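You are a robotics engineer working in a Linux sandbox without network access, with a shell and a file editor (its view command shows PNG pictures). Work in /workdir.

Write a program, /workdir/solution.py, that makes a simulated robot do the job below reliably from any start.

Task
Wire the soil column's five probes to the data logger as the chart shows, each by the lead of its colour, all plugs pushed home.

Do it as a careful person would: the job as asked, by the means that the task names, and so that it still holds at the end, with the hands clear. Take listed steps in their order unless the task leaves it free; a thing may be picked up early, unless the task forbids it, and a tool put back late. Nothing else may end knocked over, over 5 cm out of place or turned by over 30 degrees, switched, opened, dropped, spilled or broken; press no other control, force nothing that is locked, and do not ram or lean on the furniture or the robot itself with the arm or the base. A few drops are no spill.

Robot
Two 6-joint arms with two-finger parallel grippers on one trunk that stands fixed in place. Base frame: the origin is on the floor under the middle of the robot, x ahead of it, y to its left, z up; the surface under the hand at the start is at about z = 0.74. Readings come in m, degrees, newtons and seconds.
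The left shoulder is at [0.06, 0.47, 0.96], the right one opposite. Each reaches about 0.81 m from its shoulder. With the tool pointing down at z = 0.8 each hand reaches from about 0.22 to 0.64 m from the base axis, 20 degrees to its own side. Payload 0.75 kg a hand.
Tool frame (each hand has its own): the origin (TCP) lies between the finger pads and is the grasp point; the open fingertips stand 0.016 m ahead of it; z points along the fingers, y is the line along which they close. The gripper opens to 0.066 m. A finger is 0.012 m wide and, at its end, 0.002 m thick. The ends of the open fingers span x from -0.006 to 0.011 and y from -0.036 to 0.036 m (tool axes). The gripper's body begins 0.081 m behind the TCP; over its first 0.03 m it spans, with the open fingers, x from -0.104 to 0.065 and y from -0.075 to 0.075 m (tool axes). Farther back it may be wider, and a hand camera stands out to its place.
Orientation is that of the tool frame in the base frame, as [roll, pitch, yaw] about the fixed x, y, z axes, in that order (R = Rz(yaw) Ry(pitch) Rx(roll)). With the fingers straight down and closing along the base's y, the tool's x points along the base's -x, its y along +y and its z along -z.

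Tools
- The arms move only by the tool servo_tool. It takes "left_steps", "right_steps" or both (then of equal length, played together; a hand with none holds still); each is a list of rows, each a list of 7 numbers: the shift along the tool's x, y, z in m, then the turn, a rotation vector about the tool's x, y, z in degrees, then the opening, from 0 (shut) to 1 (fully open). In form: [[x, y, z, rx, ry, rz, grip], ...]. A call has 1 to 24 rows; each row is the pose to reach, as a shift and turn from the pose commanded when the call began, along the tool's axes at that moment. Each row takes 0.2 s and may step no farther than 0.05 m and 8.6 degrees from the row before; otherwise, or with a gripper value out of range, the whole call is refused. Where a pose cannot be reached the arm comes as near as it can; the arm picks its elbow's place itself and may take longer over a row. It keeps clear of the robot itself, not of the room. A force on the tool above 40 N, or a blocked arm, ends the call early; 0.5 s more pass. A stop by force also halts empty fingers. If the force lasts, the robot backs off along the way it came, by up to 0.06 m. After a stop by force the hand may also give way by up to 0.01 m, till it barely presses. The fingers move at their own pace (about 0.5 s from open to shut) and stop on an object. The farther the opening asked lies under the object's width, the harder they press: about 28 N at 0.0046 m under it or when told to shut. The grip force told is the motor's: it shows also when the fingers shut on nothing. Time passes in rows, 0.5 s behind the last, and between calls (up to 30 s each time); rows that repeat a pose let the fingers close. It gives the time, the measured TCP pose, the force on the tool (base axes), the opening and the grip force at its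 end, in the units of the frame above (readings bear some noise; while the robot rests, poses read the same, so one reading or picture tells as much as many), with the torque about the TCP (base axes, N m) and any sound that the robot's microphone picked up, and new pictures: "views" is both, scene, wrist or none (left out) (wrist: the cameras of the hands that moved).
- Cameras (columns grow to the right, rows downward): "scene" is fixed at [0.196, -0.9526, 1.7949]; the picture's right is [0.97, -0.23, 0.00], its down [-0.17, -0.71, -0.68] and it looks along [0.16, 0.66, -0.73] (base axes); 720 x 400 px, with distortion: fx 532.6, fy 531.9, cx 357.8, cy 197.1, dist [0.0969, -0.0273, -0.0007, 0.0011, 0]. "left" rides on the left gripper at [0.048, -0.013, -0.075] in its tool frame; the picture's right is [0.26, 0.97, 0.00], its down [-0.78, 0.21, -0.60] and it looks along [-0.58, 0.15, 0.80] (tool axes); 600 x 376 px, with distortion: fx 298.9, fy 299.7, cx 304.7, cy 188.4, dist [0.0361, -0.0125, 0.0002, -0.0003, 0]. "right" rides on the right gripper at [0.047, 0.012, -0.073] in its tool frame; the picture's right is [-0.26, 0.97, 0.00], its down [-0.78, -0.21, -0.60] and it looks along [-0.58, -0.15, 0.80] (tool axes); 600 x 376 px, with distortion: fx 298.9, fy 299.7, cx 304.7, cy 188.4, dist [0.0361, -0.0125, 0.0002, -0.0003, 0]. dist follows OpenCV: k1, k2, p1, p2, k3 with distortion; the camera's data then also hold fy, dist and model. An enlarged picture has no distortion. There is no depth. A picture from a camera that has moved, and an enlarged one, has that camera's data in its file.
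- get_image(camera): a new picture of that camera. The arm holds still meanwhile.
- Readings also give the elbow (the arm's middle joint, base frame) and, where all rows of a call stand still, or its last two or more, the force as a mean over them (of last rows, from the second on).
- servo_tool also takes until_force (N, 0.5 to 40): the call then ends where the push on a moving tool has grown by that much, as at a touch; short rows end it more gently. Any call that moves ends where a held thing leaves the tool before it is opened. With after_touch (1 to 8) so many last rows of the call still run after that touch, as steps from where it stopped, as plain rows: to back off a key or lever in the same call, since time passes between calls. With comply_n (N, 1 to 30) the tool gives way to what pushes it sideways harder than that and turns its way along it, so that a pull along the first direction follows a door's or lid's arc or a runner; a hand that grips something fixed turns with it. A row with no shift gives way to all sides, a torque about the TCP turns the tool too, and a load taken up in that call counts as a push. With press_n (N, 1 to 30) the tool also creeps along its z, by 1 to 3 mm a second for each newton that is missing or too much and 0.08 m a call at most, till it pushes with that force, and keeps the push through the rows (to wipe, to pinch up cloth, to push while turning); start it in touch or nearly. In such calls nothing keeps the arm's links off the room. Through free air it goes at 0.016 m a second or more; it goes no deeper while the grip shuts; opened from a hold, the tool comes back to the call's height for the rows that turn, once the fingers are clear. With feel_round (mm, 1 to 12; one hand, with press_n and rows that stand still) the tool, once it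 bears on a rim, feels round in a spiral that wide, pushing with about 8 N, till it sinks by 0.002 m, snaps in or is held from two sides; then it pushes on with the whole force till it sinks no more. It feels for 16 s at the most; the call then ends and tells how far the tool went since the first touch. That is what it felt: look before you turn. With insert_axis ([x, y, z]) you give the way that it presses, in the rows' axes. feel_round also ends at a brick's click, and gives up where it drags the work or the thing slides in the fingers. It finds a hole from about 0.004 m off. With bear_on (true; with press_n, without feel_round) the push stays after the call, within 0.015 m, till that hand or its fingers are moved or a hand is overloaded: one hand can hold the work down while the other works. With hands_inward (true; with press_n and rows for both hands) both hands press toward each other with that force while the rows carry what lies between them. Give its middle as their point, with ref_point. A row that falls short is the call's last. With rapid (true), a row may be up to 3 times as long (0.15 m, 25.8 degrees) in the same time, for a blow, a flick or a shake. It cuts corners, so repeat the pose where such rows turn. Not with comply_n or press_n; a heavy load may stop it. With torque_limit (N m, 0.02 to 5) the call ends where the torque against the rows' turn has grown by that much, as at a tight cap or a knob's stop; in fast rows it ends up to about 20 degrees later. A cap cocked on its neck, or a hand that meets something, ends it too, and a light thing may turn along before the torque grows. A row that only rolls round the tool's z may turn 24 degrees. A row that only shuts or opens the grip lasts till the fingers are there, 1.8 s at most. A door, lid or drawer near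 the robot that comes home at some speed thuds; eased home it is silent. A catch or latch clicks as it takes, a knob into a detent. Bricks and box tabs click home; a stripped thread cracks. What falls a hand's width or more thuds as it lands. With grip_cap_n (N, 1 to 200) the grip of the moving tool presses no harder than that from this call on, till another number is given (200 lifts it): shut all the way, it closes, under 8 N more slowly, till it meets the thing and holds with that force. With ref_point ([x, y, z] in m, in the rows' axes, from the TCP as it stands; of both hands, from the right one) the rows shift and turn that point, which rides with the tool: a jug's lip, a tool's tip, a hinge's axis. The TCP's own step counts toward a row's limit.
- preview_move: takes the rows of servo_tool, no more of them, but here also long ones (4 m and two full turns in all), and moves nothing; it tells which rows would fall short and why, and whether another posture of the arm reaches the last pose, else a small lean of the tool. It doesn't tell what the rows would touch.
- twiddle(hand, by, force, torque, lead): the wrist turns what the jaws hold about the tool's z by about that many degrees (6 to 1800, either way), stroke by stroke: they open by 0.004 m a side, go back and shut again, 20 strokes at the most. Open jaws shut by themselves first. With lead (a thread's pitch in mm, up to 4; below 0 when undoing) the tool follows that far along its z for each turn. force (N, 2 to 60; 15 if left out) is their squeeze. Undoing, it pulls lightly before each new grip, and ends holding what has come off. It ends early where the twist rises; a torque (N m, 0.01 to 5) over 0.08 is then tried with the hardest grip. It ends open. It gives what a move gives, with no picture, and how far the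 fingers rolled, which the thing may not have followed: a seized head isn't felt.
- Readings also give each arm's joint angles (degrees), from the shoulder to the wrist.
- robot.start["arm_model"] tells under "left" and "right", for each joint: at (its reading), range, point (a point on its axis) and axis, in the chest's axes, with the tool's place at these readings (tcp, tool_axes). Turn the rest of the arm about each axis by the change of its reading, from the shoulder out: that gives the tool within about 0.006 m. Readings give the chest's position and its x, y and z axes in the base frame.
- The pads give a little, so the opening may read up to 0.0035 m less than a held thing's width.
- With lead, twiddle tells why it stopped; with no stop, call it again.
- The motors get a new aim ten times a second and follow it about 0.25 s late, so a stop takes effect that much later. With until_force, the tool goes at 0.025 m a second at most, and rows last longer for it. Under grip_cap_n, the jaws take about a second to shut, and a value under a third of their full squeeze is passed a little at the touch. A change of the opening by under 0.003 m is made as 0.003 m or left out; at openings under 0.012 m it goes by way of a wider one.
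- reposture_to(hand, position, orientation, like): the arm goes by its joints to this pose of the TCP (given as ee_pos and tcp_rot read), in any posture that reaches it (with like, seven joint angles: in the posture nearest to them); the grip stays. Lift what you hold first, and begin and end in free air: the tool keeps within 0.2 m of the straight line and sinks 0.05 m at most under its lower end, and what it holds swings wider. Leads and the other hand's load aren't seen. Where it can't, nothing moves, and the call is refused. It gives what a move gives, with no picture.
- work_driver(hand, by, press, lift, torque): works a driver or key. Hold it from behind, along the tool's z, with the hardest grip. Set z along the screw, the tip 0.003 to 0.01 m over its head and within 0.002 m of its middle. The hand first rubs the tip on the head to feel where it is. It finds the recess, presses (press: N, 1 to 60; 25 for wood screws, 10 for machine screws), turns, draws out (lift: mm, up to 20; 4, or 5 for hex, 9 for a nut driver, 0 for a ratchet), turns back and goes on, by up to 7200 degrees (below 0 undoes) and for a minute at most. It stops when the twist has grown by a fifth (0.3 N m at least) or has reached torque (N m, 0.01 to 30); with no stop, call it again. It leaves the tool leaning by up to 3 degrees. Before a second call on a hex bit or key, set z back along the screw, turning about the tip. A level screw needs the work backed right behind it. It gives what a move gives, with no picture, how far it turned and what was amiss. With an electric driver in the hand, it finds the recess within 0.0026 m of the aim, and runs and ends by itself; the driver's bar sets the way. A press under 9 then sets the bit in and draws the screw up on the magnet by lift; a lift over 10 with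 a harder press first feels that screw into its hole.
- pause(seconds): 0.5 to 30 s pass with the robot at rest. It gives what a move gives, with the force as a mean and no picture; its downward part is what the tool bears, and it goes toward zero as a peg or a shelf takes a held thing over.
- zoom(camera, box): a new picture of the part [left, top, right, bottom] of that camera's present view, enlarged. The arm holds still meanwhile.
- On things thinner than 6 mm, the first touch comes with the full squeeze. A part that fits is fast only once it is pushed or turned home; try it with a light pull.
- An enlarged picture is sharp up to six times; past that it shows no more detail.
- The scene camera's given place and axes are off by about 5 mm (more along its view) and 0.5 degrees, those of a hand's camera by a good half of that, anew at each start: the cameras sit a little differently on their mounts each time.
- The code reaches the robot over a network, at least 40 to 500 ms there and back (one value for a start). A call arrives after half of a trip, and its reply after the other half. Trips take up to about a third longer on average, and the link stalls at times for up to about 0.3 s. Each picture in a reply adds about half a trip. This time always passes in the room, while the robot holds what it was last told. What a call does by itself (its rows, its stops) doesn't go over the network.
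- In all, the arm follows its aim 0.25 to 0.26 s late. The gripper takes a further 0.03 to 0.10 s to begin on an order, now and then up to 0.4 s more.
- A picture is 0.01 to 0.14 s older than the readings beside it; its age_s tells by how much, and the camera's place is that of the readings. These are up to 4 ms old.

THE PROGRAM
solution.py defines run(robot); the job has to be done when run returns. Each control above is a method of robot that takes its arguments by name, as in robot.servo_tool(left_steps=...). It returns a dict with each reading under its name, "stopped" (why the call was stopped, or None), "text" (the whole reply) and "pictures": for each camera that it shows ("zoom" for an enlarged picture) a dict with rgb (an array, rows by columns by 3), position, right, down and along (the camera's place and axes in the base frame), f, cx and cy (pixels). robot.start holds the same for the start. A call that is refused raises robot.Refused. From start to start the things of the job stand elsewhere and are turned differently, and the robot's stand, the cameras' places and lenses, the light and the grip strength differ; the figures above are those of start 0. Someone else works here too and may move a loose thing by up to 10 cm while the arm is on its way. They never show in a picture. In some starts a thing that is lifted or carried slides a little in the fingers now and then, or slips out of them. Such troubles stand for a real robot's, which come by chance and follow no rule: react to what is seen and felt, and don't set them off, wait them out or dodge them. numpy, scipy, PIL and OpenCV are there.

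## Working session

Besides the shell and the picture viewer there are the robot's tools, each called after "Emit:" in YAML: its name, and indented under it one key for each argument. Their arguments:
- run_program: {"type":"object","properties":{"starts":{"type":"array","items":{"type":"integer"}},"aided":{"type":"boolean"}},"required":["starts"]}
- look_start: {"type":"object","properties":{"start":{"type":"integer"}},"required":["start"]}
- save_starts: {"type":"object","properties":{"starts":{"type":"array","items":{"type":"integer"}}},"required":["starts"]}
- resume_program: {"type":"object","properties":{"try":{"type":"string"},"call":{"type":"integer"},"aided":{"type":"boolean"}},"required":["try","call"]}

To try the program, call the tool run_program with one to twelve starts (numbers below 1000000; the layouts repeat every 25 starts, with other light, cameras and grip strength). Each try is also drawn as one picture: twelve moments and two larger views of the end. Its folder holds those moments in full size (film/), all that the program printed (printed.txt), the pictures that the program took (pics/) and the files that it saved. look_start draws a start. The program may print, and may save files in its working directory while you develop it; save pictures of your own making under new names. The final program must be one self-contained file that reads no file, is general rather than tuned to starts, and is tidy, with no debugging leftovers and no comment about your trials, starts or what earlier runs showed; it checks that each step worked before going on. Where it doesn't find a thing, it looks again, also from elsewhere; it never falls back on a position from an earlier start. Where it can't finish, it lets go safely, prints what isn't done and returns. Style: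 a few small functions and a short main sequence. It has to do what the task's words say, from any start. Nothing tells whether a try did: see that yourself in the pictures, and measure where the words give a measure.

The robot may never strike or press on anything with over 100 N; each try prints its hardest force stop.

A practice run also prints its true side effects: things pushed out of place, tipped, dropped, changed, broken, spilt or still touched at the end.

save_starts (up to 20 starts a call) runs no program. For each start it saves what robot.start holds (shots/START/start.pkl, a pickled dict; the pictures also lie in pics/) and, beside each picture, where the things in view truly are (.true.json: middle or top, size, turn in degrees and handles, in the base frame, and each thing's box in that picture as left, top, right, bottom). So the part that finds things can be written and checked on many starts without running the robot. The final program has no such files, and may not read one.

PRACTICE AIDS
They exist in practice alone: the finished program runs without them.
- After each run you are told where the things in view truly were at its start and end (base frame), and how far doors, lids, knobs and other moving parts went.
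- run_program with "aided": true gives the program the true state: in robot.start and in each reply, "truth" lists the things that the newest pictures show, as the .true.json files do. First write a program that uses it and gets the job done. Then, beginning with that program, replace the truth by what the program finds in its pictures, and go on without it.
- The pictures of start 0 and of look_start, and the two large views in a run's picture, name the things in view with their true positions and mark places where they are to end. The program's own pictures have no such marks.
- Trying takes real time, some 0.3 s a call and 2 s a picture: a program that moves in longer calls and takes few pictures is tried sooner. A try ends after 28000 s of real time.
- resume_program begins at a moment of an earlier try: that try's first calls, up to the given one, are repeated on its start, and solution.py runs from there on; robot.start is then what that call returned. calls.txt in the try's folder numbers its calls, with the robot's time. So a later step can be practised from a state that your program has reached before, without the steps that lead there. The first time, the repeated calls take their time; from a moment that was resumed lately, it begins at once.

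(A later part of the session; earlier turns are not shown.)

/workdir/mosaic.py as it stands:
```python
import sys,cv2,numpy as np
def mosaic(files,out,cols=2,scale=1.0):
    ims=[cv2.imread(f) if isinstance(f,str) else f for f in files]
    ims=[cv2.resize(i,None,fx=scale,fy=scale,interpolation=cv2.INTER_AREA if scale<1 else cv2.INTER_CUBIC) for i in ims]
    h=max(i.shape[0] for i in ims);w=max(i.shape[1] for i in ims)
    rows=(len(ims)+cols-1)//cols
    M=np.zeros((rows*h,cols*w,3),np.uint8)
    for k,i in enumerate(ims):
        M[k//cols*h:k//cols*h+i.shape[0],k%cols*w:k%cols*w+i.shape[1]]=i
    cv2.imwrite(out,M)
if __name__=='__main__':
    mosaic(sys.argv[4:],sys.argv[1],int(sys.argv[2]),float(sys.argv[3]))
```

```bash
cd /workdir; cat src/d_plugs.py src/e_chart.py
```

```text
# ---------------------------------------------------------------- plugs

def tint(rgb, colour):
    """How strongly each pixel shows this colour."""
    red, green, blue = np.moveaxis(rgb.astype(np.float32), -1, 0)
    if colour == "white":
        return np.maximum(np.min([red, green, 1.2 * blue, 3.2 * blue - 1.5 * np.minimum(red, green)], axis=0), 0)
    strength = {"red": red - green - np.abs(green - blue),
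                "yellow": np.minimum(red, green) - 1.2 * blue - np.maximum(red - 1.5 * green, 0),
                "green": 1.5 * (green - np.maximum(red, blue)),
                "blue": 1.3 * (blue - np.maximum(red, green))}[colour]
    return np.maximum(strength, 0)


def rim(x, radius):
    turn = np.linspace(0, 2 * np.pi, 36, endpoint=False)
    return np.c_[np.full(len(turn), x), radius * np.cos(turn), radius * np.sin(turn)]


BARREL = np.vstack([rim(end * (PLUG_HALF - back), PLUG_RADIUS - inset)
                    for end in (-1, 1) for back, inset in ((0, 0.0007), (0.0007, 0))])
DISC = np.vstack([rim(0, SOCKET_RADIUS), rim(0.0006, SOCKET_RADIUS)])


class Part:
    """A plug (its barrel's middle), a socket (its mouth) or a place on a cord; x points the way the pin goes in."""

    def __init__(self, middle, axes, quality=0.0):
        self.middle, self.axes, self.quality = middle, axes, quality
        self.inset = 0.0             # how far inside its fitted outline the picture's edges lie
        self.crowding = 0.0          # how closely other leads lie round it

    @property
    def pin(self):
        return self.axes[:, 0]

    def at(self, distance):
        """Points on the plug's axis, so far ahead of its middle."""
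        return self.middle + np.multiply.outer(distance, self.pin)

    def carried(self, place, axes):
        """This plug, given in the frame of a hand, when the hand has that pose."""
        return Part(place + axes @ self.middle, axes @ self.axes, self.quality)

    def seen_from(self, place, axes):
        return Part((self.middle - place) @ axes, axes.T @ self.axes, self.quality)


class Socket(Part):
    """A socket, with how far the work on it has got."""

    def __init__(self, middle, axes):
        super().__init__(middle, axes)
        self.partner = None          # the socket for the lead's other end
        self.gap = None              # how far its plug stands off; None while it is empty
        self.snapped = False         # whether the last push was heard to snap
        self.attempts = 0

    @property
    def done(self):
        return self.gap is not None and self.gap < (HOME_GAP if self.snapped else HOME_GAP / 3)


def outline(view, shape, plug, count=64):
    """Evenly spaced points of the barrel's outline (plug's frame), with their normals in the picture."""
    pixels = view.project(plug.middle + shape @ plug.axes.T)
    hull = cv2.convexHull(pixels.astype(np.float32), returnPoints=False).ravel()
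    hull = np.r_[hull, hull[0]]
    edges = np.diff(pixels[hull], axis=0)
    run = np.r_[0, np.cumsum(np.linalg.norm(edges, axis=1))]
    marks = np.linspace(0, run[-1], count, endpoint=False)
    points = np.column_stack([np.interp(marks, run, values) for values in shape[hull].T])
    normals = unit(edges[np.searchsorted(run, marks, side="right") - 1])[:, ::-1] * [1, -1]
    return points, normals


def fit_outline(view, strength, shape, guess, spread, reaches=(0.004, 0.003, 0.002, 0.001)):
    """Lay a shape's outline on the edges in a picture.  spread: how far it may shift, pitch and yaw."""
    def moved(change):
        return Part(guess.middle + guess.axes @ change[:3], guess.axes @ rot([0, *change[3:5]]))

    def pixels(change, points):
        part = moved(change)
        return view.project(part.middle + points @ part.axes.T)

    scale = view.focal[0] / np.linalg.norm(guess.middle - view.place)
    noise = max(0.5, 0.00015 * scale)
    change, spread = np.zeros(6), np.r_[spread, 0.5]      # the last: pixels by which edges seem to lie inside
    for reach in reaches:
        points, normals = outline(view, shape, moved(change))
        starts = pixels(change, points)
        steps = np.linspace(-1, 1, 41) * max(reach * scale, 3)
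        profile = sample_at(strength, starts[:, None] + normals[:, None] * steps[:, None])
        fall = np.clip(profile[:, :-4] - profile[:, 4:], 0, None)
        weights = np.clip(fall - 0.6 * fall.max(1, keepdims=True), 0, None) + 1e-6
        weights *= np.abs(steps[2:-2] - steps[2:-2][fall.argmax(1), None]) < 3.5
        edges = starts + normals * (weights @ steps[2:-2] / weights.sum(1))[:, None]
        contrast = profile[:, :20].max(1) - profile[:, 20:].min(1)
        good = (contrast > min(0.3 * np.median(profile[:, :8]) + 5, 50 / noise)) & view.shows(edges, 1)
        tolerance = max(reach * scale / noise / 4, 1.5)

        def misses(change):
            return (((pixels(change, points) - edges) * normals).sum(1)[good] - change[5]) / noise

        def costs(change):
            miss = misses(change) / tolerance
            return np.r_[tolerance * np.sign(miss) * np.sqrt(np.log1p(miss ** 2)), 2 * change / spread]

        change = least_squares(costs, change, x_scale=spread, max_nfev=8).x
    part = moved(change)
    part.quality = np.sum(np.abs(misses(change)) < 2.5) / len(points)
    part.inset = change[5] / scale
    return part


def fit_plug(view, colour, guess, *limits):
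    return fit_outline(view, cv2.GaussianBlur(tint(view.rgb, colour), (0, 0), 0.7), BARREL, guess, *limits)


def fit_lying(view, colour, guess):
    """A plug on the bench: lying flat unless it clearly rests on a cord."""
    plug = fit_plug(view, colour, guess, [0.02, 0.02, 0.003, 0.03, 0.4])
    if plug.quality > 0.75:
        return plug
    propped = fit_plug(view, colour, guess, [0.02, 0.02, 0.006, 0.2, 0.4])
    clearer = propped.quality > plug.quality + 0.12
    return propped if clearer and propped.middle[2] > min(guess.middle[2], plug.middle[2]) - 0.002 else plug


def fit_socket(view, guess):
    """The socket as this picture shows it, or the guess where it doesn't show well."""
    value = cv2.GaussianBlur(view.rgb.max(2).astype(np.float32), (0, 0), 0.6)
    socket = fit_outline(view, value.max() - value, DISC, guess, [0.003, 0.01, 0.01, 0.005, 0.005])
    say('   socket',((socket.middle-guess.middle)*1000).round(1),round(socket.quality,2))
    return Part(socket.middle, guess.axes, socket.quality) if socket.quality > 0.5 else guess


def barrel_kernels(cell):
    along, across = np.meshgrid(*[np.arange(-0.021, 0.0211, cell)] * 2, indexing="ij")
    for heading in range(0, 180, 15):
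        x, y = np.abs(rot([0, 0, -np.radians(heading)])[:2, :2] @ [along.ravel(), across.ravel()])
        inside, beside = (x < 0.014) & (y < 0.0065), (x < 0.014) & (y > 0.011) & (y < 0.015)
        yield heading, (inside / inside.sum() - beside / beside.sum()).reshape(along.shape).astype(np.float32)


def pin_evidence(view, strength, plug):
    """Above zero where the bright pin is ahead of the barrel and the black boot and the cord behind it."""
    def along(image, distances):
        pixels = view.project(plug.at(np.array(distances))[:, None] + np.outer([-0.001, 0, 0.001], plug.axes[:, 1]))
        return np.where(view.shows(pixels), sample_at(image, pixels), np.nan).max(1)

    inner = np.nanmedian(np.r_[along(strength, [-0.008, 0, 0.008]), 1])
    cord, bright = np.array([0.032, 0.035, 0.038]), np.array([0.022, 0.0235, 0.025])
    grey = view.rgb.min(2).astype(np.float32)
    ends = [np.nan_to_num(along(strength, -end * cord) / inner).clip(0, 0.8).mean()
            + np.nan_to_num(along(grey, end * bright) / 200, nan=0.3).clip(0, 0.8).mean() for end in (1, -1)]
    return ends[0] - ends[1]


def find_plugs(view, colour, boxes):
    """The plugs of one colour that lie on the bench, neither in nor behind one of the boxes."""
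    cell = 0.0015
    xs, ys = np.arange(0.17, boxes[0][0][0] + 0.03, cell), view.place[1] + np.arange(-0.35, 0.35, cell)
    grid = np.stack(np.broadcast_arrays(xs[:, None], ys, BENCH_Z + PLUG_RADIUS), -1)
    top, strength = tint(view.sample(grid), colour), cv2.GaussianBlur(tint(view.rgb, colour), (0, 0), 0.6)
    headings, responses = zip(*[(heading, cv2.filter2D(top, -1, kernel)) for heading, kernel in barrel_kernels(cell)])
    back = unit(view.place - grid)
    free = np.minimum(clearance(grid, boxes[:2]), clearance(grid + back * (SOCKET_Z - grid[..., 2:]) / back[..., 2:], boxes))
    best = np.max(responses, axis=0) * (back[..., 2] > 0.5) * (free > -0.002)
    plugs = []
    for _ in range(6):
        row, column = np.unravel_index(best.argmax(), best.shape)
        if best[row, column] < 30:
            break
        cv2.circle(best, (int(column), int(row)), int(0.022 / cell), 0, -1)
        heading = headings[np.argmax([response[row, column] for response in responses])]
        plug = fit_lying(view, colour, Part(grid[row, column], rot([0, 0, np.radians(heading)])))
        evidence = pin_evidence(view, strength, plug)
        whole = plug.quality > 0.5 and -0.0005 < plug.inset < 0.0009       # a cord is thinner, a raised plug looks thicker
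        covered = plug.quality > 0.82 and 0 < plug.inset < 0.0022          # another cord hides one of its sides
        if (whole or covered) and clearance(plug.middle, boxes[:2]) > -0.002:
            axes = plug.axes if evidence > 0 else plug.axes * [-1, -1, 1]
            quality = plug.quality * min(0.6 + 0.7 * abs(evidence), 1 if whole else 0.75)
            plugs.append(Part(plug.middle, axes, quality))
            plugs[-1].crowding = crowding(view, colour, plug)
    return plugs


def crowding(view, colour, part, scale=1.0):
    """How much of the place where the fingers would close on this plug or cord is taken by other leads."""
    along, across = np.meshgrid(np.linspace(-0.01, 0.01, 9), np.linspace(-0.015, 0.015, 31))
    rgb = view.sample(part.middle + scale * np.stack([along, across], -1) @ part.axes[:, :2].T)
    limits = {other: 45 for other in COLOURS} | {"white": 1.6 * np.median(tint(view.rgb, "white")) + 50}
    taken = np.any([tint(rgb, other) > limits[other] for other in COLOURS if other != colour], axis=0)
    return np.mean(taken & (tint(rgb, colour) < limits[colour]))


def cord_behind(view, colour, part, reach):
    """The place a centimetre on where the picture best shows a cord that runs back from this one, or so far beside it."""
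    blur = 0.001 * view.focal[0] / np.linalg.norm(part.middle - view.place)
    strength, heading = cv2.GaussianBlur(tint(view.rgb, colour), (0, 0), blur), heading_of(part.pin)
    ways = [(part.middle + shift * level(heading + 90), heading + turn)
            for shift in np.arange(-reach, reach + 0.0005, 0.001) for turn in range(-32, 33, 4)]
    lines = np.array([start - np.outer(np.linspace(0.002, 0.02, 10), level(way)) for start, way in ways])
    pixels = view.project(lines)
    scores = (sample_at(strength, pixels) * view.shows(pixels)).mean(1)
    return Part(lines[scores.argmax(), 4], rot([0, 0, np.radians(ways[scores.argmax()][1])]), scores.max())


def trace_cord(view, colour, plug):
    """Places on a plug's cord, a centimetre apart, as far as the picture shows it."""
    strength = tint(view.rgb, colour)
    dull = np.median(strength) if colour == "white" else 0
    bright = max(sample_at(strength, view.project(plug.at(np.linspace(-0.01, 0.01, 5)))).mean(), dull + 50)
    boot = view.on_level(view.project(plug.at(-PLUG_HALF - BOOT_LENGTH)), BENCH_Z + PLUG_RADIUS)[0]
    place, cord = Part(boot - (PLUG_RADIUS - CORD_RADIUS) * UP, plug.axes), []
    while len(cord) < 28 and (place := cord_behind(view, colour, place, 0.002)).quality > dull + 0.3 * (bright - dull):
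        cord.append(place)
    return cord


# ---------------------------------------------------------------- chart and probes

def glyph(mask):
    """A mark cut out, scaled to a common size and normalised for comparison."""
    left, top, width, height = cv2.boundingRect((mask > 0.5 * mask.max()).astype(np.uint8))
    cut = cv2.resize(mask[top:top + height, left:left + width].astype(np.float32), (18, 26), interpolation=cv2.INTER_AREA)
    cut = cv2.GaussianBlur(np.pad(cut, 3), (0, 0), 1.3)[3:-3, 3:-3].ravel()
    return unit(cut - cut.mean())


def digit_scores(mask):
    """How much a mark is like each of the digits 1 to 5."""
    drawn = [[cv2.putText(np.zeros((120, 120), np.uint8), digit, (20, 100), font, 3, 1, 10) for digit in "12345"]
             for font in (cv2.FONT_HERSHEY_SIMPLEX, cv2.FONT_HERSHEY_DUPLEX, cv2.FONT_HERSHEY_COMPLEX)]
    return np.max([[glyph(digit) @ glyph(mask) for digit in font] for font in drawn], axis=0)


def line_end(picture, colour):
    """Column and row of the right end of the chart's line of this colour, or None."""
    strength = cv2.blur(tint(picture, colour), (15, 1))
    lines = np.clip(strength - np.maximum(np.roll(strength, 14, 0), np.roll(strength, -14, 0)), 0, None)
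    _, labels, stats, _ = cv2.connectedComponentsWithStats((lines > max(0.35 * lines.max(), 12)).astype(np.uint8))
    if len(stats) < 2 or stats[1:, cv2.CC_STAT_WIDTH].max() < 50:
        return None
    rows, columns = np.nonzero(labels == 1 + stats[1:, cv2.CC_STAT_WIDTH].argmax())
    return columns.max(), int(rows[columns > columns.max() - 20].mean())


def read_chart(view, middle):
    """The channel number for each colour, from a picture of the wall round this point, or None."""
    ups, lefts = np.arange(0.2, -0.2, -0.001), np.arange(0.3, -0.3, -0.001)
    picture = view.sample(middle + np.stack(np.broadcast_arrays(0.0, lefts, ups[:, None]), -1))
    ends = [line_end(picture, colour) for colour in COLOURS[:4]]
    if None in ends:
        return None
    pitch = int(np.diff(np.sort([row for _, row in ends])).min())
    if pitch < 15 or np.ptp([column for column, _ in ends]) > pitch:
        return None
    scores = np.zeros((5, 5))        # the white lead gets the number that is left over
    for number, (column, row) in enumerate(ends):
        box = cv2.getRectSubPix(picture.max(2), (int(1.6 * pitch), pitch), (column + 0.6 * pitch, float(row)))
        ink = np.clip(np.median(box) - cv2.resize(box, None, fx=3, fy=3, interpolation=cv2.INTER_CUBIC), 0, None)
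        _, labels, stats, centres = cv2.connectedComponentsWithStats((ink > 0.5 * ink.max()).astype(np.uint8))
        sizes = stats[:, 2:4] / (3 * pitch)
        marks = np.flatnonzero((sizes[:, 1] > 0.3) & (sizes[:, 0] > 0.12) & (sizes.max(1) < 0.72))
        if len(marks):
            mark = marks[np.linalg.norm(centres[marks] - np.array(ink.shape[::-1]) / 2, axis=1).argmin()]
            scores[number] = digit_scores(ink * cv2.dilate((labels == mark).astype(np.uint8), np.ones((5, 5))))
    digits = linear_sum_assignment(-scores)[1]
    say('chart',pitch,scores[:4].round(2).tolist())
    if np.any(scores.argmax(1)[:4] != digits[:4]) or scores.max(1)[:4].min() < 0.4:
        return None
    return dict(zip(COLOURS, digits + 1))


def find_channels(arm, probes):
    """Look at the chart on the wall, from several places if need be."""
    middle = probes[2].middle + [0.2, -0.2, 0.16]
    for x, y, z in ((0.38, 0, 0.98), (0.43, 0.05, 1.0), (0.38, -0.06, 1.02), (0.38, 0.12, 0.98), (0.32, 0.05, 1.05)):
        place = np.array([x, max(middle[1] + y, 0.02), z])
        axes = tool_axes(heading_of(middle - place) - 8, 50)
        if arm.posture(place, axes) is not None:
            channels = read_chart(arm.look_from(place, axes), middle)
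            if channels:
                return channels
    raise Trouble("the chart could not be read")


def probes_by_colour(probes, sightings):
    """Tell each probe's colour from its face round the socket."""
    scores = []
    for number, probe in enumerate(probes):
        face = probe.middle + rim(0, 0.0085)[None]
        rgb = np.median(np.vstack([view.sample(face)[0] for view, pairs in sightings if number in dict(pairs)]), axis=0)
        scores.append([tint(rgb, colour) / rgb.max() for colour in COLOURS])
    return {COLOURS[colour]: probes[number] for number, colour in zip(*linear_sum_assignment(-np.array(scores)))}
```

```bash
cd /workdir; cat src/f_pick.py
```

```text
# ---------------------------------------------------------------- taking a plug from the bench

def obstacles(sockets):
    """Boxes that the hands keep out of: the two fixtures, the wall, the robot's body and the plugs in the sockets."""
    fixtures, plugs = [], []
    for arm, row in sockets.items():
        half, height = FIXTURE[arm.side]
        x, y, _ = np.mean([socket.middle for socket in row.values()], axis=0)
        fixtures.append((np.array([x, y - half, 0.0]), np.array([x + 0.2, y + half, BENCH_Z + height])))
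        plugs += [(socket.middle - [0.05, 0.008, 0.06], socket.middle + [0.0, 0.008, 0.008])
                  for socket in row.values() if socket.gap is not None]
    wall = np.array([x + 0.12, -2.0, 0.0]), np.full(3, 2.0)
    return [*fixtures, wall, *BODY, *plugs]


def hand_points(opening):
    """Points on the outside of the fingers, their rail and the cameras, in the tool's frame."""
    def sheet(first, second):
        return np.linspace(np.linspace(*first, 4), np.linspace(*second, 4), 9).reshape(-1, 3)

    tip, knuckle = opening / 2 + 0.002, opening / 2 + 0.028
    half = np.vstack([
        sheet(([-0.004, tip, FINGERTIP], [0.009, tip, FINGERTIP]), ([-0.03, knuckle, -0.053], [0.022, knuckle, -0.053])),
        sheet(([-0.022, 0, -0.078], [0.02, 0, -0.078]), ([-0.022, 0.076, -0.078], [0.02, 0.076, -0.078])),
        [[-0.104, 0.022, -0.095], [0.065, 0.025, -0.072]]])
    return np.vstack([half, half * [1, -1, 1]])


def hand_clearance(place, axes, opening, boxes):
    return clearance(place + hand_points(opening) @ axes.T, boxes).min()


def travel(arm, place, axes):
    """Go to a pose above the height of the fixtures."""
    here, now = arm.pose()
    if here[2] < SAFE_Z - 0.01 and arm.reaches([(here, now), ([*here[:2], SAFE_Z], now)], 0):
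        arm.move([*here[:2], SAFE_Z])
    arm.move(place, axes)


def scan(arm, colours, boxes):
    """Look over this hand's half of the bench; returns the clearest plug seen of each colour."""
    found = {}
    arm.opening = FULL_OPENING
    for x, y, tilt in SCAN:
        place, axes = np.array([x, y * arm.sign, 0.98]), tool_axes(0, tilt)
        wanted = [colour for colour in colours if colour not in found or found[colour].quality < 0.78]
        if wanted and arm.posture(place, axes) is not None:
            travel(arm, place, axes)
            view = arm.look()
            for colour in wanted:
                for plug in find_plugs(view, colour, boxes):
                    clearer = colour not in found or plug.quality > found[colour].quality
                    if clearer and plug.middle[1] * arm.sign > REACH_Y[arm.side]:
                        found[colour] = plug
    return found


# Place and tilt of the hand for looking over the bench.
SCAN = ((0.33, 0.27, -25), (0.33, 0.42, -25), (0.33, 0.12, -25), (0.33, 0.57, -25), (0.43, 0.5, -15), (0.43, 0.35, -15),
        (0.43, 0.2, -15), (0.39, 0.1, -10), (0.26, 0.2, -25), (0.26, 0.35, -25), (0.26, 0.5, -25))


def views_of(arm, plug, sides, boxes, wide=False):
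    """Pictures of a plug from each of these sides in turn (degrees from the way its pin points); wide ones show its cord."""
    pixel_row, distance, tilts = (280, 0.3, (-32, -20)) if wide else (125, 0.23, (10, -5, 25))
    arm.opening = FULL_OPENING
    for side in sides:
        for turn, tilt, roll in product((0, 40, -40, 90, -90, 180), tilts, (0, 15, -15)):
            axes = tool_axes(heading_of(plug.pin) + (side + turn) * arm.sign, tilt, roll)
            place = aim(arm.view, plug.middle, pixel_row, distance, axes)
            if hand_clearance(place, axes, arm.opening, boxes) > 0.015 and arm.reaches([(place, axes)], 5):
                travel(arm, place, axes)
                yield arm.look()
                break


def look_closely(arm, colour, guess, boxes, attempt):
    """Find a plug again from close by, from further sides if need be."""
    for view in views_of(arm, guess, (0, -60, 35) if attempt % 2 == 0 else (35, -30, -80), boxes):
        plugs = [plug for plug in find_plugs(view, colour, boxes)
                 if plug.quality > 0.7 - 0.03 * attempt and np.linalg.norm(plug.middle - guess.middle) < 0.15]
        say('  close',len(LOG)-1,[(p.middle.round(3).tolist(),round(heading_of(p.pin)),float(round(p.pin[2],2)),float(round(p.quality,2))) for p in plugs])
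        if plugs:
            return max(plugs, key=lambda plug: plug.quality)
    raise Trouble(f"the {colour} plug was not found")


Grasp = namedtuple("Grasp", "roll turn tilt opening radius")
BARREL_GRASPS = list(map(Grasp._make, product(range(-25, 26, 5), (0, 180), (15, 10, 22, 0), (0.028, 0.024, 0.021),
                                              [PLUG_RADIUS])))
CORD_GRASPS = list(map(Grasp._make, product((0, 10, -10, 18, -18, 25, -25), (0, 180), (10, 0), [0.016], [CORD_RADIUS])))


def grasp_pose(part, grasp, height):
    """The hand's pose for this grasp, so far above the place where the fingertips meet the bench."""
    heading = heading_of(part.pin) + grasp.turn
    axes = tool_axes(heading, grasp.tilt + np.degrees(part.pin[2]) * np.cos(np.radians(grasp.turn)), grasp.roll)
    downward = tool_axes(heading, 0, grasp.roll)[:, 2]
    return part.middle - axes @ HOLD - (height + PLUG_RADIUS - grasp.radius) * downward, axes


def plan_grasp(arm, part, grasps, boxes, margin):
    """The most upright of these grasps that the arm reaches with this margin to the boxes, or None."""
    plans = []
    for grasp in grasps:
        free = min(hand_clearance(*grasp_pose(part, grasp, height), grasp.opening, boxes) for height in (0, 0.025))
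        cost = abs(grasp.roll) + abs(grasp.tilt - 15) * 0.7 - 1000 * grasp.opening + 4000 * max(0.008 - free, 0)
        if free > margin:
            plans.append((cost + grasp.turn / 3, grasp))
    for _, grasp in sorted(plans):
        poses = [grasp_pose(part, grasp, height) for height in (0.11, 0.04, -0.004)]
        if arm.reaches(poses) and arm.may_go(poses):
            return grasp
    return None


def descend(arm, poses):
    """Go down through these poses, but no farther once the fingers rest on something."""
    for place, axes in poses:
        arm.move(place, axes)
        if place[2] < BENCH_Z + 0.032 and arm.pose()[0][2] > place[2] + 0.006:
            break


def pull(arm, place, axes):
    """Move with a lead in the fingers, and let it go where it catches."""
    try:
        arm.move(place, axes)
    except Trouble:
        arm.grip(0.028)
        raise


def lift(arm, plug, grasp, among_cords, boxes):
    """Raise a gripped plug; where other cords may lie over its pin, first draw it back from under them."""
    def back(distance, height):
        return grasp_pose(Part(plug.middle - distance * level(heading_of(plug.pin)), plug.axes), grasp, height)

    poses = [back(0.04, 0.014), back(0.04, 0.085)]
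    if not (among_cords and hand_clearance(*poses[0], grasp.opening, boxes) > 0.005 and arm.reaches(poses)):
        poses = [back(0.015, 0.085)]
    say('  lift',among_cords,len(poses))
    for pose in poses:
        pull(arm, *pose)


def pick(arm, colour, plug, grasp, boxes):
    """Take a plug from the bench and lift it; returns it in the hand's frame."""
    say('  plan',tuple(grasp),round(plug.crowding,2))
    arm.opening = grasp.opening
    for height in (0.11, 0.035):
        arm.move(*grasp_pose(plug, grasp, height))
    view = arm.look()
    plug = fit_lying(view, colour, plug)
    say('  hover',len(LOG)-1,plug.middle,plug.pin[2].round(2),round(heading_of(plug.pin),1),round(plug.quality,2))
    if plug.quality < 0.5:
        raise Trouble(f"the {colour} plug has moved")
    slant = abs(np.sin(np.radians(grasp.roll))) / 2       # a rolled hand meets the bench with one finger first
    descend(arm, [grasp_pose(plug, grasp, height + slant * arm.opening) for height in (0.02, 0.009, 0.003, 0.0005)])
    if abs(grasp.roll) > 5:
        arm.grip(0.018)
        descend(arm, [grasp_pose(plug, grasp, slant * 0.015)])
    arm.grip(0)
    held = plug.seen_from(*arm.pose())
    say('  grip',arm.width,held.middle,arm.force)
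    if abs(arm.width - HELD_WIDTH) > 0.002:
        arm.grip(grasp.opening)
        raise Trouble(f"the fingers did not close on the {colour} plug alone")
    lift(arm, plug, grasp, crowding(view, colour, Part(plug.at(PLUG_TIP), plug.axes), 1.3) > CROWDED, boxes)
    if grasp.turn:
        raise Trouble(f"the {colour} plug has to be gripped the other way round")
    return Part(np.array([held.middle[0], 0, HOLD[2]]), rot(np.cross(held.pin, unit(held.pin * [1, 0, 1]))) @ held.axes)


def free_spots(view, colour, plug, socket):
    """Places on the open bench, some way from this plug; those with few leads and towards its cord come first."""
    spots, side = [], view.arm.side
    for turn, distance in product(range(-135, 136, 45), (0.07, 0.13)):
        x, y, z = plug.middle - distance * level(heading_of(plug.pin) + turn)
        spot = np.array([socket.middle[0] - np.clip(socket.middle[0] - x, 0.12, 0.24), y, z])
        if np.linalg.norm(spot - plug.middle) > 0.05 and y * view.arm.sign > REACH_Y[side] + 0.05:
            spots.append((crowding(view, colour, Part(spot, plug.axes), 2.0) + abs(turn) / 1500 + distance, spot))
    return [spot for _, spot in sorted(spots, key=lambda pair: pair[0])]


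def plan_drag(view, colour, plug, socket, boxes):
    """A place on a plug's cord, a grasp for it and the hand's poses that draw the plug to a free spot, or None."""
    arm, spots, far_end = view.arm, free_spots(view, colour, plug, socket), socket.partner.middle
    places = [cord for cord in trace_cord(view, colour, plug) if crowding(view, colour, cord, 0.7) < CROWDED / 2]
    first = 4 * (socket.attempts - 1) % max(len(places), 1)      # each attempt begins farther along the cord
    for grasp, cord in product(CORD_GRASPS, places[first:] + places[:first]):
        length = np.linalg.norm(cord.middle - plug.middle)
        for spot in spots if plan_grasp(arm, cord, [grasp], boxes, 0.005) else ():
            goal = Part(spot + unit(spot - plug.middle) * length + (cord.middle[2] - spot[2]) * UP, cord.axes)
            slack = max(SLACK_LENGTH - length, np.linalg.norm(cord.middle - far_end)) - np.linalg.norm(goal.middle - far_end)
            drawing = [grasp_pose(cord, grasp, 0.02), grasp_pose(goal, grasp, 0.02), grasp_pose(goal, grasp, 0.006)]
            free = slack > 0 and hand_clearance(*drawing[-1], 0.028, boxes) > 0.01
            if free and arm.reaches(drawing) and arm.may_go(drawing):
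                say('  drag',len(LOG)-1,tuple(grasp),'plug',plug.middle,'cord',cord.middle,'spot',spot,round(plug.crowding,2))
                return cord, grasp, drawing
    return None


def take_cord(arm, colour, cord, grasp, boxes):
    """Look at a cord from close above and pinch it.  Returns whether the fingers hold it, and no other."""
    arm.opening = grasp.opening
    for height in (0.11, 0.035):
        arm.move(*grasp_pose(cord, grasp, height))
    view = arm.look()
    seen = Part(cord_behind(view, colour, Part(cord.at(0.01), cord.axes), 0.02).middle, cord.axes)
    say('  cordhover',len(LOG)-1,((seen.middle-cord.middle)*1000).round(1),round(crowding(view, colour, seen, 0.6),2))
    if crowding(view, colour, seen, 0.6) > CROWDED or not plan_grasp(arm, seen, [grasp], boxes, 0.001):
        return False
    descend(arm, [grasp_pose(seen, grasp, height) for height in (0.025, 0.01, 0.003, -0.003)])
    arm.grip(0)
    say('  cordgrip',arm.width,arm.force)
    return 0.001 < arm.width < 0.004


def drag(arm, colour, plug, socket, boxes):
    """Draw a plug over the bench by its cord.  Returns whether the hand found a place to try."""
    for view in chain([arm.view], views_of(arm, plug, (0, 45, -45), boxes, wide=True)):
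        if plan := plan_drag(view, colour, plug, socket, boxes):
            cord, grasp, drawing = plan
            for pose in drawing if take_cord(arm, colour, cord, grasp, boxes) else ():
                pull(arm, *pose)
            let_go(arm)
            return True
    return False


def over_bench(arm, spot, headings, path):
    """Poses along a path (pairs of ahead and up) over a spot on the bench, for the first heading that the arm reaches."""
    for heading in arm.sign * np.array(headings):
        poses = [(np.array([*spot[:2], BENCH_Z + height]) + ahead * level(heading), tool_axes(heading, 15))
                 for ahead, height in path]
        if arm.reaches(poses):
            return poses
    return []


def put_down(arm, spot):
    """Lay whatever the fingers hold on the bench, backing onto this spot to shed other cords, and open them."""
    if arm.opening == 0 and arm.width > 0.001:
        path = (0.035, 0.11), (0.035, 0.04), (0, 0.03), (0, 0.024), (0, 0.0205)
        for pose in over_bench(arm, spot, (80, 60, 100, 40, 0, -40), path):
            arm.move(*pose)
    arm.grip(0.028)
    if arm.pose()[0][2] < SAFE_Z - 0.03:
        back_off(arm, 0.06)


def let_go(arm):
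    """Take the load off the hand, open it a little and lift it clear."""
    arm.relax()
    arm.grip(0.024)
    back_off(arm, 0.045)


def back_off(arm, distance):
    """Draw the hand back along its fingers."""
    place, axes = arm.pose()
    arm.move(place - distance * axes[:, 2], step=0.015)
```

```bash
cd /workdir; cat src/g_insert.py src/h_main.py src/z_debug.py; cat edit.py
```

```text
# ---------------------------------------------------------------- plugging in

GOOD_HOLD = Part(HOLD, tool_axes(0, 15).T)       # a plug as it should lie in the hand's frame


def measure_held(arm, view, colour, held):
    """The plug in the hand's frame; once measured, it counts as slid only where the picture clearly shows so."""
    if abs(arm.width - HELD_WIDTH) > 0.003:
        raise Trouble(f"the {colour} plug slipped from the fingers")
    best = held
    mark = fit_plug(view, colour, held.carried(*view.hand), [0.0004] * 3 + [0.006] * 2, [0.001]).quality if held.quality else 0
    kept=mark  # DEBUG
    for slide, swing in ((0, 0), (0, 0.25), (0, -0.25), (-0.006, 0), (0, 0.5), (0, -0.5), (-0.012, 0)):
        guess = Part(held.at(slide), rot([0, swing, 0]) @ held.axes).carried(*view.hand)
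        plug = fit_plug(view, colour, guess, [0.006, 0.002, 0.004, 0.15, 0.03]).seen_from(*view.hand)
        between_fingers = abs(plug.middle[1]) < 0.002 and abs(plug.pin[1]) < 0.028 and plug.middle[2] < 0.023
        if between_fingers and plug.quality > np.clip(mark + 0.08, 0.4, 0.68):
            best, mark = plug, plug.quality
        if mark > 0.68 and abs(best.pin[1]) < 0.018:
            break
    say('   held',len(LOG)-1,(best.middle*1000).round(1),'tilt',np.degrees(np.arctan2(best.pin[2],-best.pin[0])).round(1),'yaw',np.degrees(best.pin[1]).round(1),round(best.quality,2),'KEPT %.2f'%kept if best is held else '')
    if not best.quality:
        raise Trouble(f"the {colour} plug does not show between the fingers")
    return best


def aligned(held, socket, roll, depth):
    """The hand's pose at which the pin's tip is this deep in the socket (below zero: before it)."""
    axes = tool_axes(heading_of(socket.pin), 15, roll)
    turn = np.cross(axes @ held.pin, socket.pin)
    axes = rot(unit(turn + 1e-9) * np.arccos(np.clip(axes @ held.pin @ socket.pin, -1, 1))) @ axes
    return socket.at(depth - PLUG_TIP) - DROOP * UP - axes @ held.middle, axes


def face_clearance(arm, held, socket, roll):
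    """How far the hand stays from the socket's face when it has pushed the plug home."""
    face = socket.middle - [0, 0.1, 0.1], np.array([*socket.middle[:2] + 0.1, BENCH_Z + FIXTURE[arm.side][1]])
    return hand_clearance(*aligned(held, socket, roll, HOME_DEPTH), 0.024, [face])


def best_roll(arm, held, socket):
    """The roll about the pin that leaves the joints room and keeps the hand off the socket's face."""
    def merit(roll):
        postures = [arm.posture(*aligned(held, socket, roll, depth)) for depth in (-0.08, 0.025)]
        room = min(-99 if joints is None else min(arm.room(joints), 20) for joints in postures)
        return room - abs(roll) / 10 + 2000 * min(face_clearance(arm, held, socket, roll), 0)

    return max(-arm.sign * np.arange(0, 31, 5), key=merit)


def sits_well(arm, held, socket, roll):
    """Whether the plug lies deep in the fingers, and so that they stay clear of the socket's face."""
    return held.middle[2] < 0.0175 and face_clearance(arm, held, socket, roll) > -0.003


def tip_in(arm, held, socket):
    """The pin's tip in the socket's frame: depth, to the left, up."""
    return (held.carried(*arm.pose()).at(PLUG_TIP) + DROOP * UP - socket.middle) @ socket.axes


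def check_hold(view, colour, held):
    """See that the black boot is at the held plug's rear, and that no other cord hangs over its barrel."""
    plug = held.carried(*view.hand)
    boot = view.sample(plug.at(-PLUG_HALF - np.linspace(0.001, 0.004, 7))[None])
    top = view.sample(plug.at(np.arange(-0.012, PLUG_HALF, 0.001))[None] + PLUG_RADIUS * plug.axes[:, 2])
    if np.median(boot.max(2)) > 0.7 * np.median(top.max(2)):
        raise Trouble(f"the {colour} plug is held the wrong way round")
    own = 45 if colour == "white" else np.maximum(tint(top, colour), 45)
    if any(np.sum(tint(top, other) > own) > 3 for other in COLOURS if other not in (colour, "white")):
        raise Trouble(f"another cord hangs on the {colour} plug")


def look_at_held(arm, colour, held, socket):
    """Measure the held plug over the plain bench; returns it and the roll with which it goes into the socket."""
    for pose in over_bench(arm, socket.at(-0.135) + [0, 0.03 * arm.sign, 0], (55, 40, 70, 25, 0), [(0, 0.105)]):
        arm.move(*pose)
    view = arm.zoom(held.carried(*arm.pose()).at(np.array([-PLUG_HALF, PLUG_TIP])))
    held = measure_held(arm, view, colour, Part(held.middle, held.axes))
    check_hold(view, colour, held)
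    return held, best_roll(arm, held, socket)


def approach(arm, colour, held, socket, roll):
    """Bring the pin's tip to the socket's mouth, correcting both by sight; returns them as last seen."""
    for depth, height in ((-0.07, 0.025), (-0.035, 0), (-0.018, 0), (-0.01, 0), (-0.005, 0), (-0.002, 0)):
        if not sits_well(arm, held, socket, roll):
            raise Trouble(f"the {colour} plug sits badly in the fingers")
        place, axes = aligned(held, socket, roll, depth)
        arm.move(place + height * UP, axes)
        if -0.04 < depth < -0.015:
            held, view = measure_at(arm, colour, held, socket)
            socket = fit_socket(view, socket)
    return held, socket


def push_home(arm, held, socket, roll):
    """Push the pin in along its axis, harder where it sticks.  Returns whether it snapped home."""
    force, lead, tip = 3.0, np.zeros(3), tip_in(arm, held, socket)
    say('   tip',(tip*1000).round(1))
    arm.snapped = False
    for _ in range(45):
        place, axes = aligned(held, socket, roll, tip[0])
        reply = arm.press(place + socket.axes @ lead, axes, force * socket.pin)
        last, tip = tip, tip_in(arm, held, socket)
        say('   push',len(LOG)-1,force,(tip*1000).round(1),arm.force,reply['stopped'],'SNAP' if 'snap' in reply['text'] else '','POP' if 'pop' in reply['text'] else '')
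        if reply["stopped"]:
            return False
        if arm.snapped or tip[0] > HOME_DEPTH + 0.004 or force > (13 if tip[0] < 0.007 else 28):
            break
        if tip[0] - last[0] < (0.0012 if force < 12 else 0.0006):
            force += 2 if tip[0] < 0.005 or force > 12 else 3
        lead = np.clip(lead - tip * [0, 0.5, 0.5], -0.003, 0.003)     # steer against the pin's leaning
    arm.rest()           # under the lasting push the pin goes the rest of the way
    arm.relax()
    return arm.snapped


def draw_out(arm, held, socket, roll):
    """Pull the held plug straight back until its pin is free."""
    for force in range(3, 31, 3):
        depth = tip_in(arm, held, socket)[0]
        if depth < -0.003:
            break
        arm.press(*aligned(held, socket, roll, depth - 0.002), -force * socket.pin)
    arm.move(*aligned(held, socket, roll, -0.04))


def measure_at(arm, colour, held, socket):
    """The held plug and a picture that shows it with the socket."""
    view = arm.zoom(np.vstack([held.carried(*arm.pose()).at(-PLUG_HALF), socket.middle]))
    return measure_held(arm, view, colour, held), view


def plug_in(arm, colour, held, socket):
    """Carry the held plug to its socket, push it in and let go."""
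    for _ in range(3):
        held, roll = look_at_held(arm, colour, held, socket)
        say('  roll',roll)
        held, mouth = approach(arm, colour, held, socket, roll)
        socket.snapped = push_home(arm, held, mouth, roll)
        if socket.snapped:
            return let_go(arm)
        depth, *aside = tip_in(arm, measure_at(arm, colour, held, mouth)[0], mouth)
        say('  entered',round(depth*1000,1),(np.array(aside)*1000).round(1))
        if depth > ENTERED and np.hypot(*aside) < 0.003:
            return let_go(arm)
        draw_out(arm, held, mouth, roll)
    raise Trouble(f"the {colour} plug would not go in")


def seat_gap(view, socket):
    """How far a plug stands off this socket, told by its black boot between barrel and cord; None if there is none."""
    behind = np.r_[np.arange(-0.01, BOOT_LENGTH - 0.0025, 0.0005), BOOT_LENGTH + np.arange(0.002, 0.0055, 0.0005)]
    barrel, cord = behind < 0, behind > BOOT_LENGTH
    gaps = np.arange(-0.003, 0.013, 0.00025)
    line = socket.at(-2 * PLUG_HALF - behind - gaps[:, None]) + BOOT_RADIUS * UP
    value = np.array([view.sample(line + side * socket.axes[:, 1]).max(2) for side in np.linspace(-0.004, 0.004, 9)])
    value[..., cord] = value[..., cord].max(0)       # the cord may bend aside
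    value, bright = value[2:-2], barrel | cord
    likeness = unit(value - value.mean(2, keepdims=True) + 1e-6) @ unit(bright - bright.mean())
    seen = gaps[likeness.argmax(1)][likeness.max(1) > 0.92]
    say('   seat',len(LOG)-1,(seen*1000).round(1),likeness.max().round(2))
    return seen.min() if len(seen) else None


def seat(arm, socket):
    """Look how far a plug stands off this socket; while it does, take hold of it anew and push."""
    roll = best_roll(arm, GOOD_HOLD, socket)
    place, axes = aligned(GOOD_HOLD, socket, roll, HOME_DEPTH - 0.005)
    for pushes_left in (3, 2, 1, 0):
        arm.opening = 0.028
        arm.move(place - 0.055 * axes[:, 2], axes)
        socket.gap = seat_gap(arm.zoom(socket.at(np.array([-0.05, 0.0]))), socket)
        if socket.gap is None or socket.done or not pushes_left:
            return
        depth = HOME_DEPTH - socket.gap
        for height in (0.025, 0.008, 0):
            arm.move(aligned(GOOD_HOLD, socket, roll, depth)[0] - height * axes[:, 2], axes)
        arm.grip(0)
        say('  regrip',arm.width,round(socket.gap*1000,1))
        if abs(arm.width - HELD_WIDTH) < 0.002:
            plug = Part(socket.at(depth - PLUG_TIP) - DROOP * UP, socket.axes)
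            socket.snapped = push_home(arm, plug.seen_from(*arm.pose()), socket, roll)
        let_go(arm)


# ---------------------------------------------------------------- the job

def next_colour(found, sockets):
    """First a plug at a fixture's foot.  Else one whose cord won't come to hang over another and that no lead
    crowds; of those first one that a cord might sweep off the bench's near edge, then the nearest to its socket."""
    def cost(colour):
        offsets = [plug.middle - sockets[colour].middle for other, plug in found.items() if other != colour]
        covered = sum(abs(offset[1]) < 0.06 and offset[0] > -0.11 for offset in offsets)
        distance = sockets[colour].middle[0] - found[colour].middle[0]
        hindrance = -3 if distance < AT_FOOT else 3 * covered + 2 * (found[colour].crowding > CROWDED)
        return hindrance + 1.5 * sockets[colour].attempts + (-distance if distance > NEAR_EDGE else distance)

    return min(found, key=cost)


def connect(arm, colour, guess, socket, boxes):
    """One attempt to take a plug from the bench and put it in its socket, or to draw it to where it can be taken."""
    attempt = socket.attempts
    socket.attempts += 1
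    try:
        plug = look_closely(arm, colour, guess, boxes, attempt)
        grasps = [grasp for grasp in BARREL_GRASPS if grasp.opening <= (0.028, 0.024, 0.021)[attempt % 3]]
        grasp = plan_grasp(arm, plug, grasps, boxes, 0.001)
        hemmed_in = plug.crowding > CROWDED or clearance(plug.middle, boxes[:2]) < AT_FOOT
        if (not grasp or attempt % 4 == 3 or hemmed_in and attempt < 2) and drag(arm, colour, plug, socket, boxes):
            return
        if not grasp:
            raise Trouble(f"the hand cannot get at the {colour} plug")
        plug_in(arm, colour, pick(arm, colour, plug, grasp, boxes), socket)
        seat(arm, socket)
    except Trouble as trouble:
        say('TROUBLE',len(LOG)-1,trouble)
        print(trouble)
        x = np.clip(guess.middle[0] - socket.middle[0], -0.19, -0.11) + socket.middle[0] - 0.025 * (attempt % 3)
        put_down(arm, [x, arm.sign * max(arm.sign * guess.middle[1], 0.12)])


def wire(arm, sockets):
    """Put this hand's end of each lead in its socket."""
    row = sockets[arm]
    while todo := [colour for colour, socket in row.items() if socket.gap is None and socket.attempts < ATTEMPTS]:
        found = scan(arm, todo, obstacles(sockets))
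        if not found:
            raise Trouble(f"the {arm.side} hand finds no more plugs")
        colour = next_colour(found, row)
        say('==',arm.side,colour,len(LOG),found[colour].middle,round(heading_of(found[colour].pin)),round(found[colour].quality,2),{c:round(float(p.crowding),2) for c,p in found.items()})
        connect(arm, colour, found[colour], row[colour], obstacles(sockets))


def inspect(arm, sockets):
    """Go along this hand's row and see that each plug is still home."""
    row = sorted(sockets[arm].values(), key=lambda socket: socket.middle[1])
    travel(arm, row[0].middle + [-0.12, 0, 0.1], tool_axes(0, 15, best_roll(arm, GOOD_HOLD, row[0])))
    for socket in row:
        seat(arm, socket)


def park(arm):
    travel(arm, [0.27, 0.47 * arm.sign, 1.03], tool_axes(0, 0))


def twice(step, *arguments):
    """Try a step once more if it fails."""
    try:
        return step(*arguments)
    except Trouble as trouble:
        print(trouble)
        return step(*arguments)


def learn_layout(left, right):
    """For each arm, the socket that each colour belongs in."""
    park(right)
    probes, sightings = twice(survey_sockets, left)
    channels = twice(find_channels, left, probes)
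    say(channels)
    park(left)
    inputs, _ = twice(survey_sockets, right)
    park(right)
    sockets = {left: probes_by_colour(probes, sightings), right: {colour: inputs[channels[colour] - 1] for colour in COLOURS}}
    for colour in COLOURS:
        sockets[left][colour].partner, sockets[right][colour].partner = sockets[right][colour], sockets[left][colour]
    return sockets


def work(step, arm, sockets):
    """Let one arm do a step, as far as it gets, and then stand clear."""
    try:
        step(arm, sockets)
    except Trouble as trouble:
        say('BROKE OFF',len(LOG)-1,trouble)
        print(trouble)
        arm.grip(0.028)
    twice(park, arm)


def not_done(sockets):
    return [f"{colour} at the {'probes' if arm.side == 'left' else 'logger'}"
            for arm, row in sockets.items() for colour, socket in row.items() if not socket.done]


def main(robot):
    arms, sockets = (Arm(robot, "left"), Arm(robot, "right")), None
    try:
        sockets = learn_layout(*arms)
        for _ in range(ROUNDS):
            for step, arm in product((wire, inspect), arms):
                work(step, arm, sockets)
            if not not_done(sockets):
                return print("All ten plugs are home.")
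    except Trouble as trouble:
        say('GAVE UP',len(LOG)-1,trouble)
        print(trouble)
    print("Not plugged in:", ", ".join(not_done(sockets)) if sockets else "all leads")


import pickle, traceback
np.set_printoptions(precision=4, suppress=True, linewidth=200)
LOG=[];DEBUG={}
OUT=open('out.txt','w') if __name__!='lib' else None
def say(*a): print(*a,file=OUT,flush=True)
def trace(arm,place,axes,o):
    p,R=arm.pose()
    say('  ',len(LOG)-1,arm.side[0],'to',np.asarray(place),'err',((p-place)*1000).round(1),'' if axes is None else np.degrees(rotvec(R@axes.T)).round(1),'F',arm.force,'w',arm.width,'t',o['t'],o['text'].split('t: ')[0][:260].strip(),[l for l in o['text'].split('\n') if 'heard' in l])
def slim(o):
    o=dict(o)
    if 'pictures' in o: o['pictures']={c:{**p,'rgb':cv2.imencode('.jpg',np.ascontiguousarray(p['rgb']),[1,97,cv2.IMWRITE_JPEG_SAMPLING_FACTOR,cv2.IMWRITE_JPEG_SAMPLING_FACTOR_444])[1]} for c,p in o['pictures'].items()}
    return o
class Rec:
    def __init__(s, robot):
        s.r=robot; s.Refused=robot.Refused; s.start=robot.start
        LOG.append(('start',{},slim(robot.start)))
    def __getattr__(s,n):
        f=getattr(s.r,n)
        def g(**k):
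            if len(LOG)>1750: raise RuntimeError('too many calls')
            o=f(**k); LOG.append((n,k,slim(o)))
            return o
        return g
def run(robot):
    try:
        main(Rec(robot))
    except Exception:
        say(traceback.format_exc()); print(traceback.format_exc()[-400:])
    finally:
        pickle.dump(LOG,open('log.pkl','wb'))
def sub(path, old, new, count=1):
    path='/workdir/src/'+path
    s=open(path).read()
    assert old in s, (path, old)
    open(path,'w').write(s.replace(old,new,count))
def subf(path, name, new):
    """replace a top-level function"""
    import re
    path='/workdir/src/'+path
    s=open(path).read()
    m=re.search(r'^def '+name+r'\(.*?(?=^\S)|^def '+name+r'\(.*\Z',s,re.S|re.M)
    a=s.index('def '+name+'(');m=re.search(r'\n\n\n|\Z',s[a:])
    open(path,'w').write(s[:a]+new.strip('\n')+s[a+m.start():])
```

```bash
cd /workdir; cat t62.py; cat t67.py; python t62.py yellow 029_start216:504,616,730,922; ls v | head; cat lib.py
```

```text
from lib import *
import sys
ims=[]
for a in sys.argv[2:]:
    run,cs=a.split(':');arms,socks,L,lines=replay('runs/'+run)
    for c in map(int,cs.split(',')):
        v=view_at(arms,L,c);im=np.ascontiguousarray(v.rgb[...,::-1])
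        t=np.dstack([tint(v.rgb,sys.argv[1]).clip(0,255).astype(np.uint8)]*3)
        for l in lines:
            m=re.match(r'   held %d \[([^\]]*)\] tilt (\S+) yaw (\S+)'%c,l)
            if m:
                mid=np.array(m[1].split(),float)/1000;tl,yw=np.radians([float(m[2]),float(m[3])])
                p=Part(mid,tool_axes(0,np.degrees(tl)).T@rot([0,0,yw])).carried(*v.hand);draw(t,v,p)
            m=re.match(r'  hover %d \[([^\]]*)\] (\S+) (\S+)'%c,l)
            if m:
                p=Part(np.array(m[1].split(),float),rot([0,0,np.radians(float(m[3]))])@rot([0,-np.arcsin(float(m[2])),0]));draw(t,v,p)
        cv2.putText(im,'%s/%d'%(run[9:],c),(5,25),0,0.8,(0,255,255),2);ims+=[im,t]
mosaic(ims,'v/a.png',4,0.8)
from lib import *
import lib,sys
from multiprocessing import Pool
lib.say=lambda *a:None
class A: width=HELD_WIDTH
s0=lib.src[lib.src.index('def fit_outline'):lib.src.index('def fit_plug')]
s1=s0.replace('contrast > 0.3 * np.median(profile[:, :8]) + 5','contrast > min(0.3 * np.median(profile[:, :8]) + 5, 50 / noise)')
assert s0!=s1
def one(run):
    arms,socks,L,lines=replay(run);out=[];chains=[]
    for i,l in enumerate(lines):
        if l.startswith('=='): side,col=l.split()[1:3]
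        m=re.match(r'   held (\d+) ',l)
        if m and lines[i+1].startswith('  roll'): chains.append((side,col,[int(m[1])]))
        elif m and lines[i+1].startswith('   socket'): chains[-1][2].append(int(m[1]))
    for side,col,cs in chains:
        res=[]
        vs=[view_at(arms,L,c) for c in cs]
        for s in (s0,s1):
            exec(s,lib.__dict__);h=Part(HOLD,GOOD_HOLD.axes);r=[];k=socks[side][col]
            try:
                for j,v in enumerate(vs):
                    h=lib.measure_held(A,v,col,h)
                    if j: k=lib.fit_socket(v,k)
                    r.append(np.r_[h.at(PLUG_TIP)*1000,h.quality,(k.middle-socks[side][col].middle)*1000])
            except Trouble: pass
            res.append(np.array(r))
        out.append((run[14:],col,cs,res))
    return out
if __name__=='__main__':
    with Pool(2) as P: R=sum(P.map(one,sorted(glob.glob('runs/02[78]_*'))),[])
    pickle.dump(R,open('/tmp/r67.pkl','wb'))
    for run,col,cs,(a,b) in R:
        if len(a)!=len(b): print(run,col,cs,'len',len(a),len(b));continue
        if len(a) and (np.abs(a[-1,:3]-b[-1,:3]).max()>0.9 or np.abs(a[-1,4:]-b[-1,4:]).max()>0.6):
            print(run,col,cs,'old',a[:,[0,2,3]].round(1).tolist(),'new',b[:,[0,2,3]].round(1).tolist(),'sock',np.abs(a[-1,4:]-b[-1,4:]).max().round(1))
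    for i in (0,1):
        j=np.array([np.abs(np.diff(r[3][i][:,:3],axis=0)).max() for r in R if len(r[3][i])>1]);print(len(j),np.percentile(j,[50,80,90,95]).round(2),(j>1.5).sum())
a.png
a_0.png
a_2.png
b.png
import pickle,json,glob,time,numpy as np
src=''.join(open(f).read() for f in sorted(glob.glob('/workdir/src/*.py')))
exec(src)
from mosaic import mosaic
class Fake:
    def __init__(s,start): s.start=start
def load(run):
    L=pickle.load(open(run+'/log.pkl','rb'))
    return L
def dec(p):
    return p if p['rgb'].ndim==3 else {**p,'rgb':cv2.imdecode(p['rgb'],1)}
def draw(im,v,p,col=(255,0,255),shape=BARREL):
    pts,_=outline(v,shape,p);px=v.project(p.middle+pts@p.axes.T)
    cv2.polylines(im,[(px*16).astype(np.int32)],True,col,1,cv2.LINE_AA,4)
    t=v.project(p.at(PLUG_TIP if shape is BARREL else 0));cv2.circle(im,tuple((t*16).astype(int)),40,col,1,cv2.LINE_AA,4)
import re
def replay(run):
    """arms, sockets, log, lines of a recorded run"""
    L=load(run);lines=open(run+'/out.txt').read().split('\n');arms={};socks={}
    for l in lines:
        if ' cal ' in l:
            side=l.split()[0];a=[np.array(x.split(),float) for x in re.findall(r'\[([^\]]*)\]',l)[:4]]
            arm=Arm(Fake(L[0][2]),side);arm.errors=np.r_[np.radians(a[0]),a[1]/1000,np.radians(a[2])];arms[side]=arm
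            S=[Part(p,rot([0,0,np.radians(a[3][3])])) for p in socket_row(a[3],SOCKET_PITCH[side])]
            socks[side]=dict(zip(COLOURS,S if side=='left' else [S[i] for i in (1,0,3,4,2)]))
    return arms,socks,L,lines
def view_at(arms,L,c):
    n,k,o=L[c];side=k['camera'];arm=arms[side]
    j=c
    while side+'_ee_pos' not in L[j][2]: j-=1
    arm.read(L[j][2]);return View(arm,dec(list(o['pictures'].values())[0]))
```

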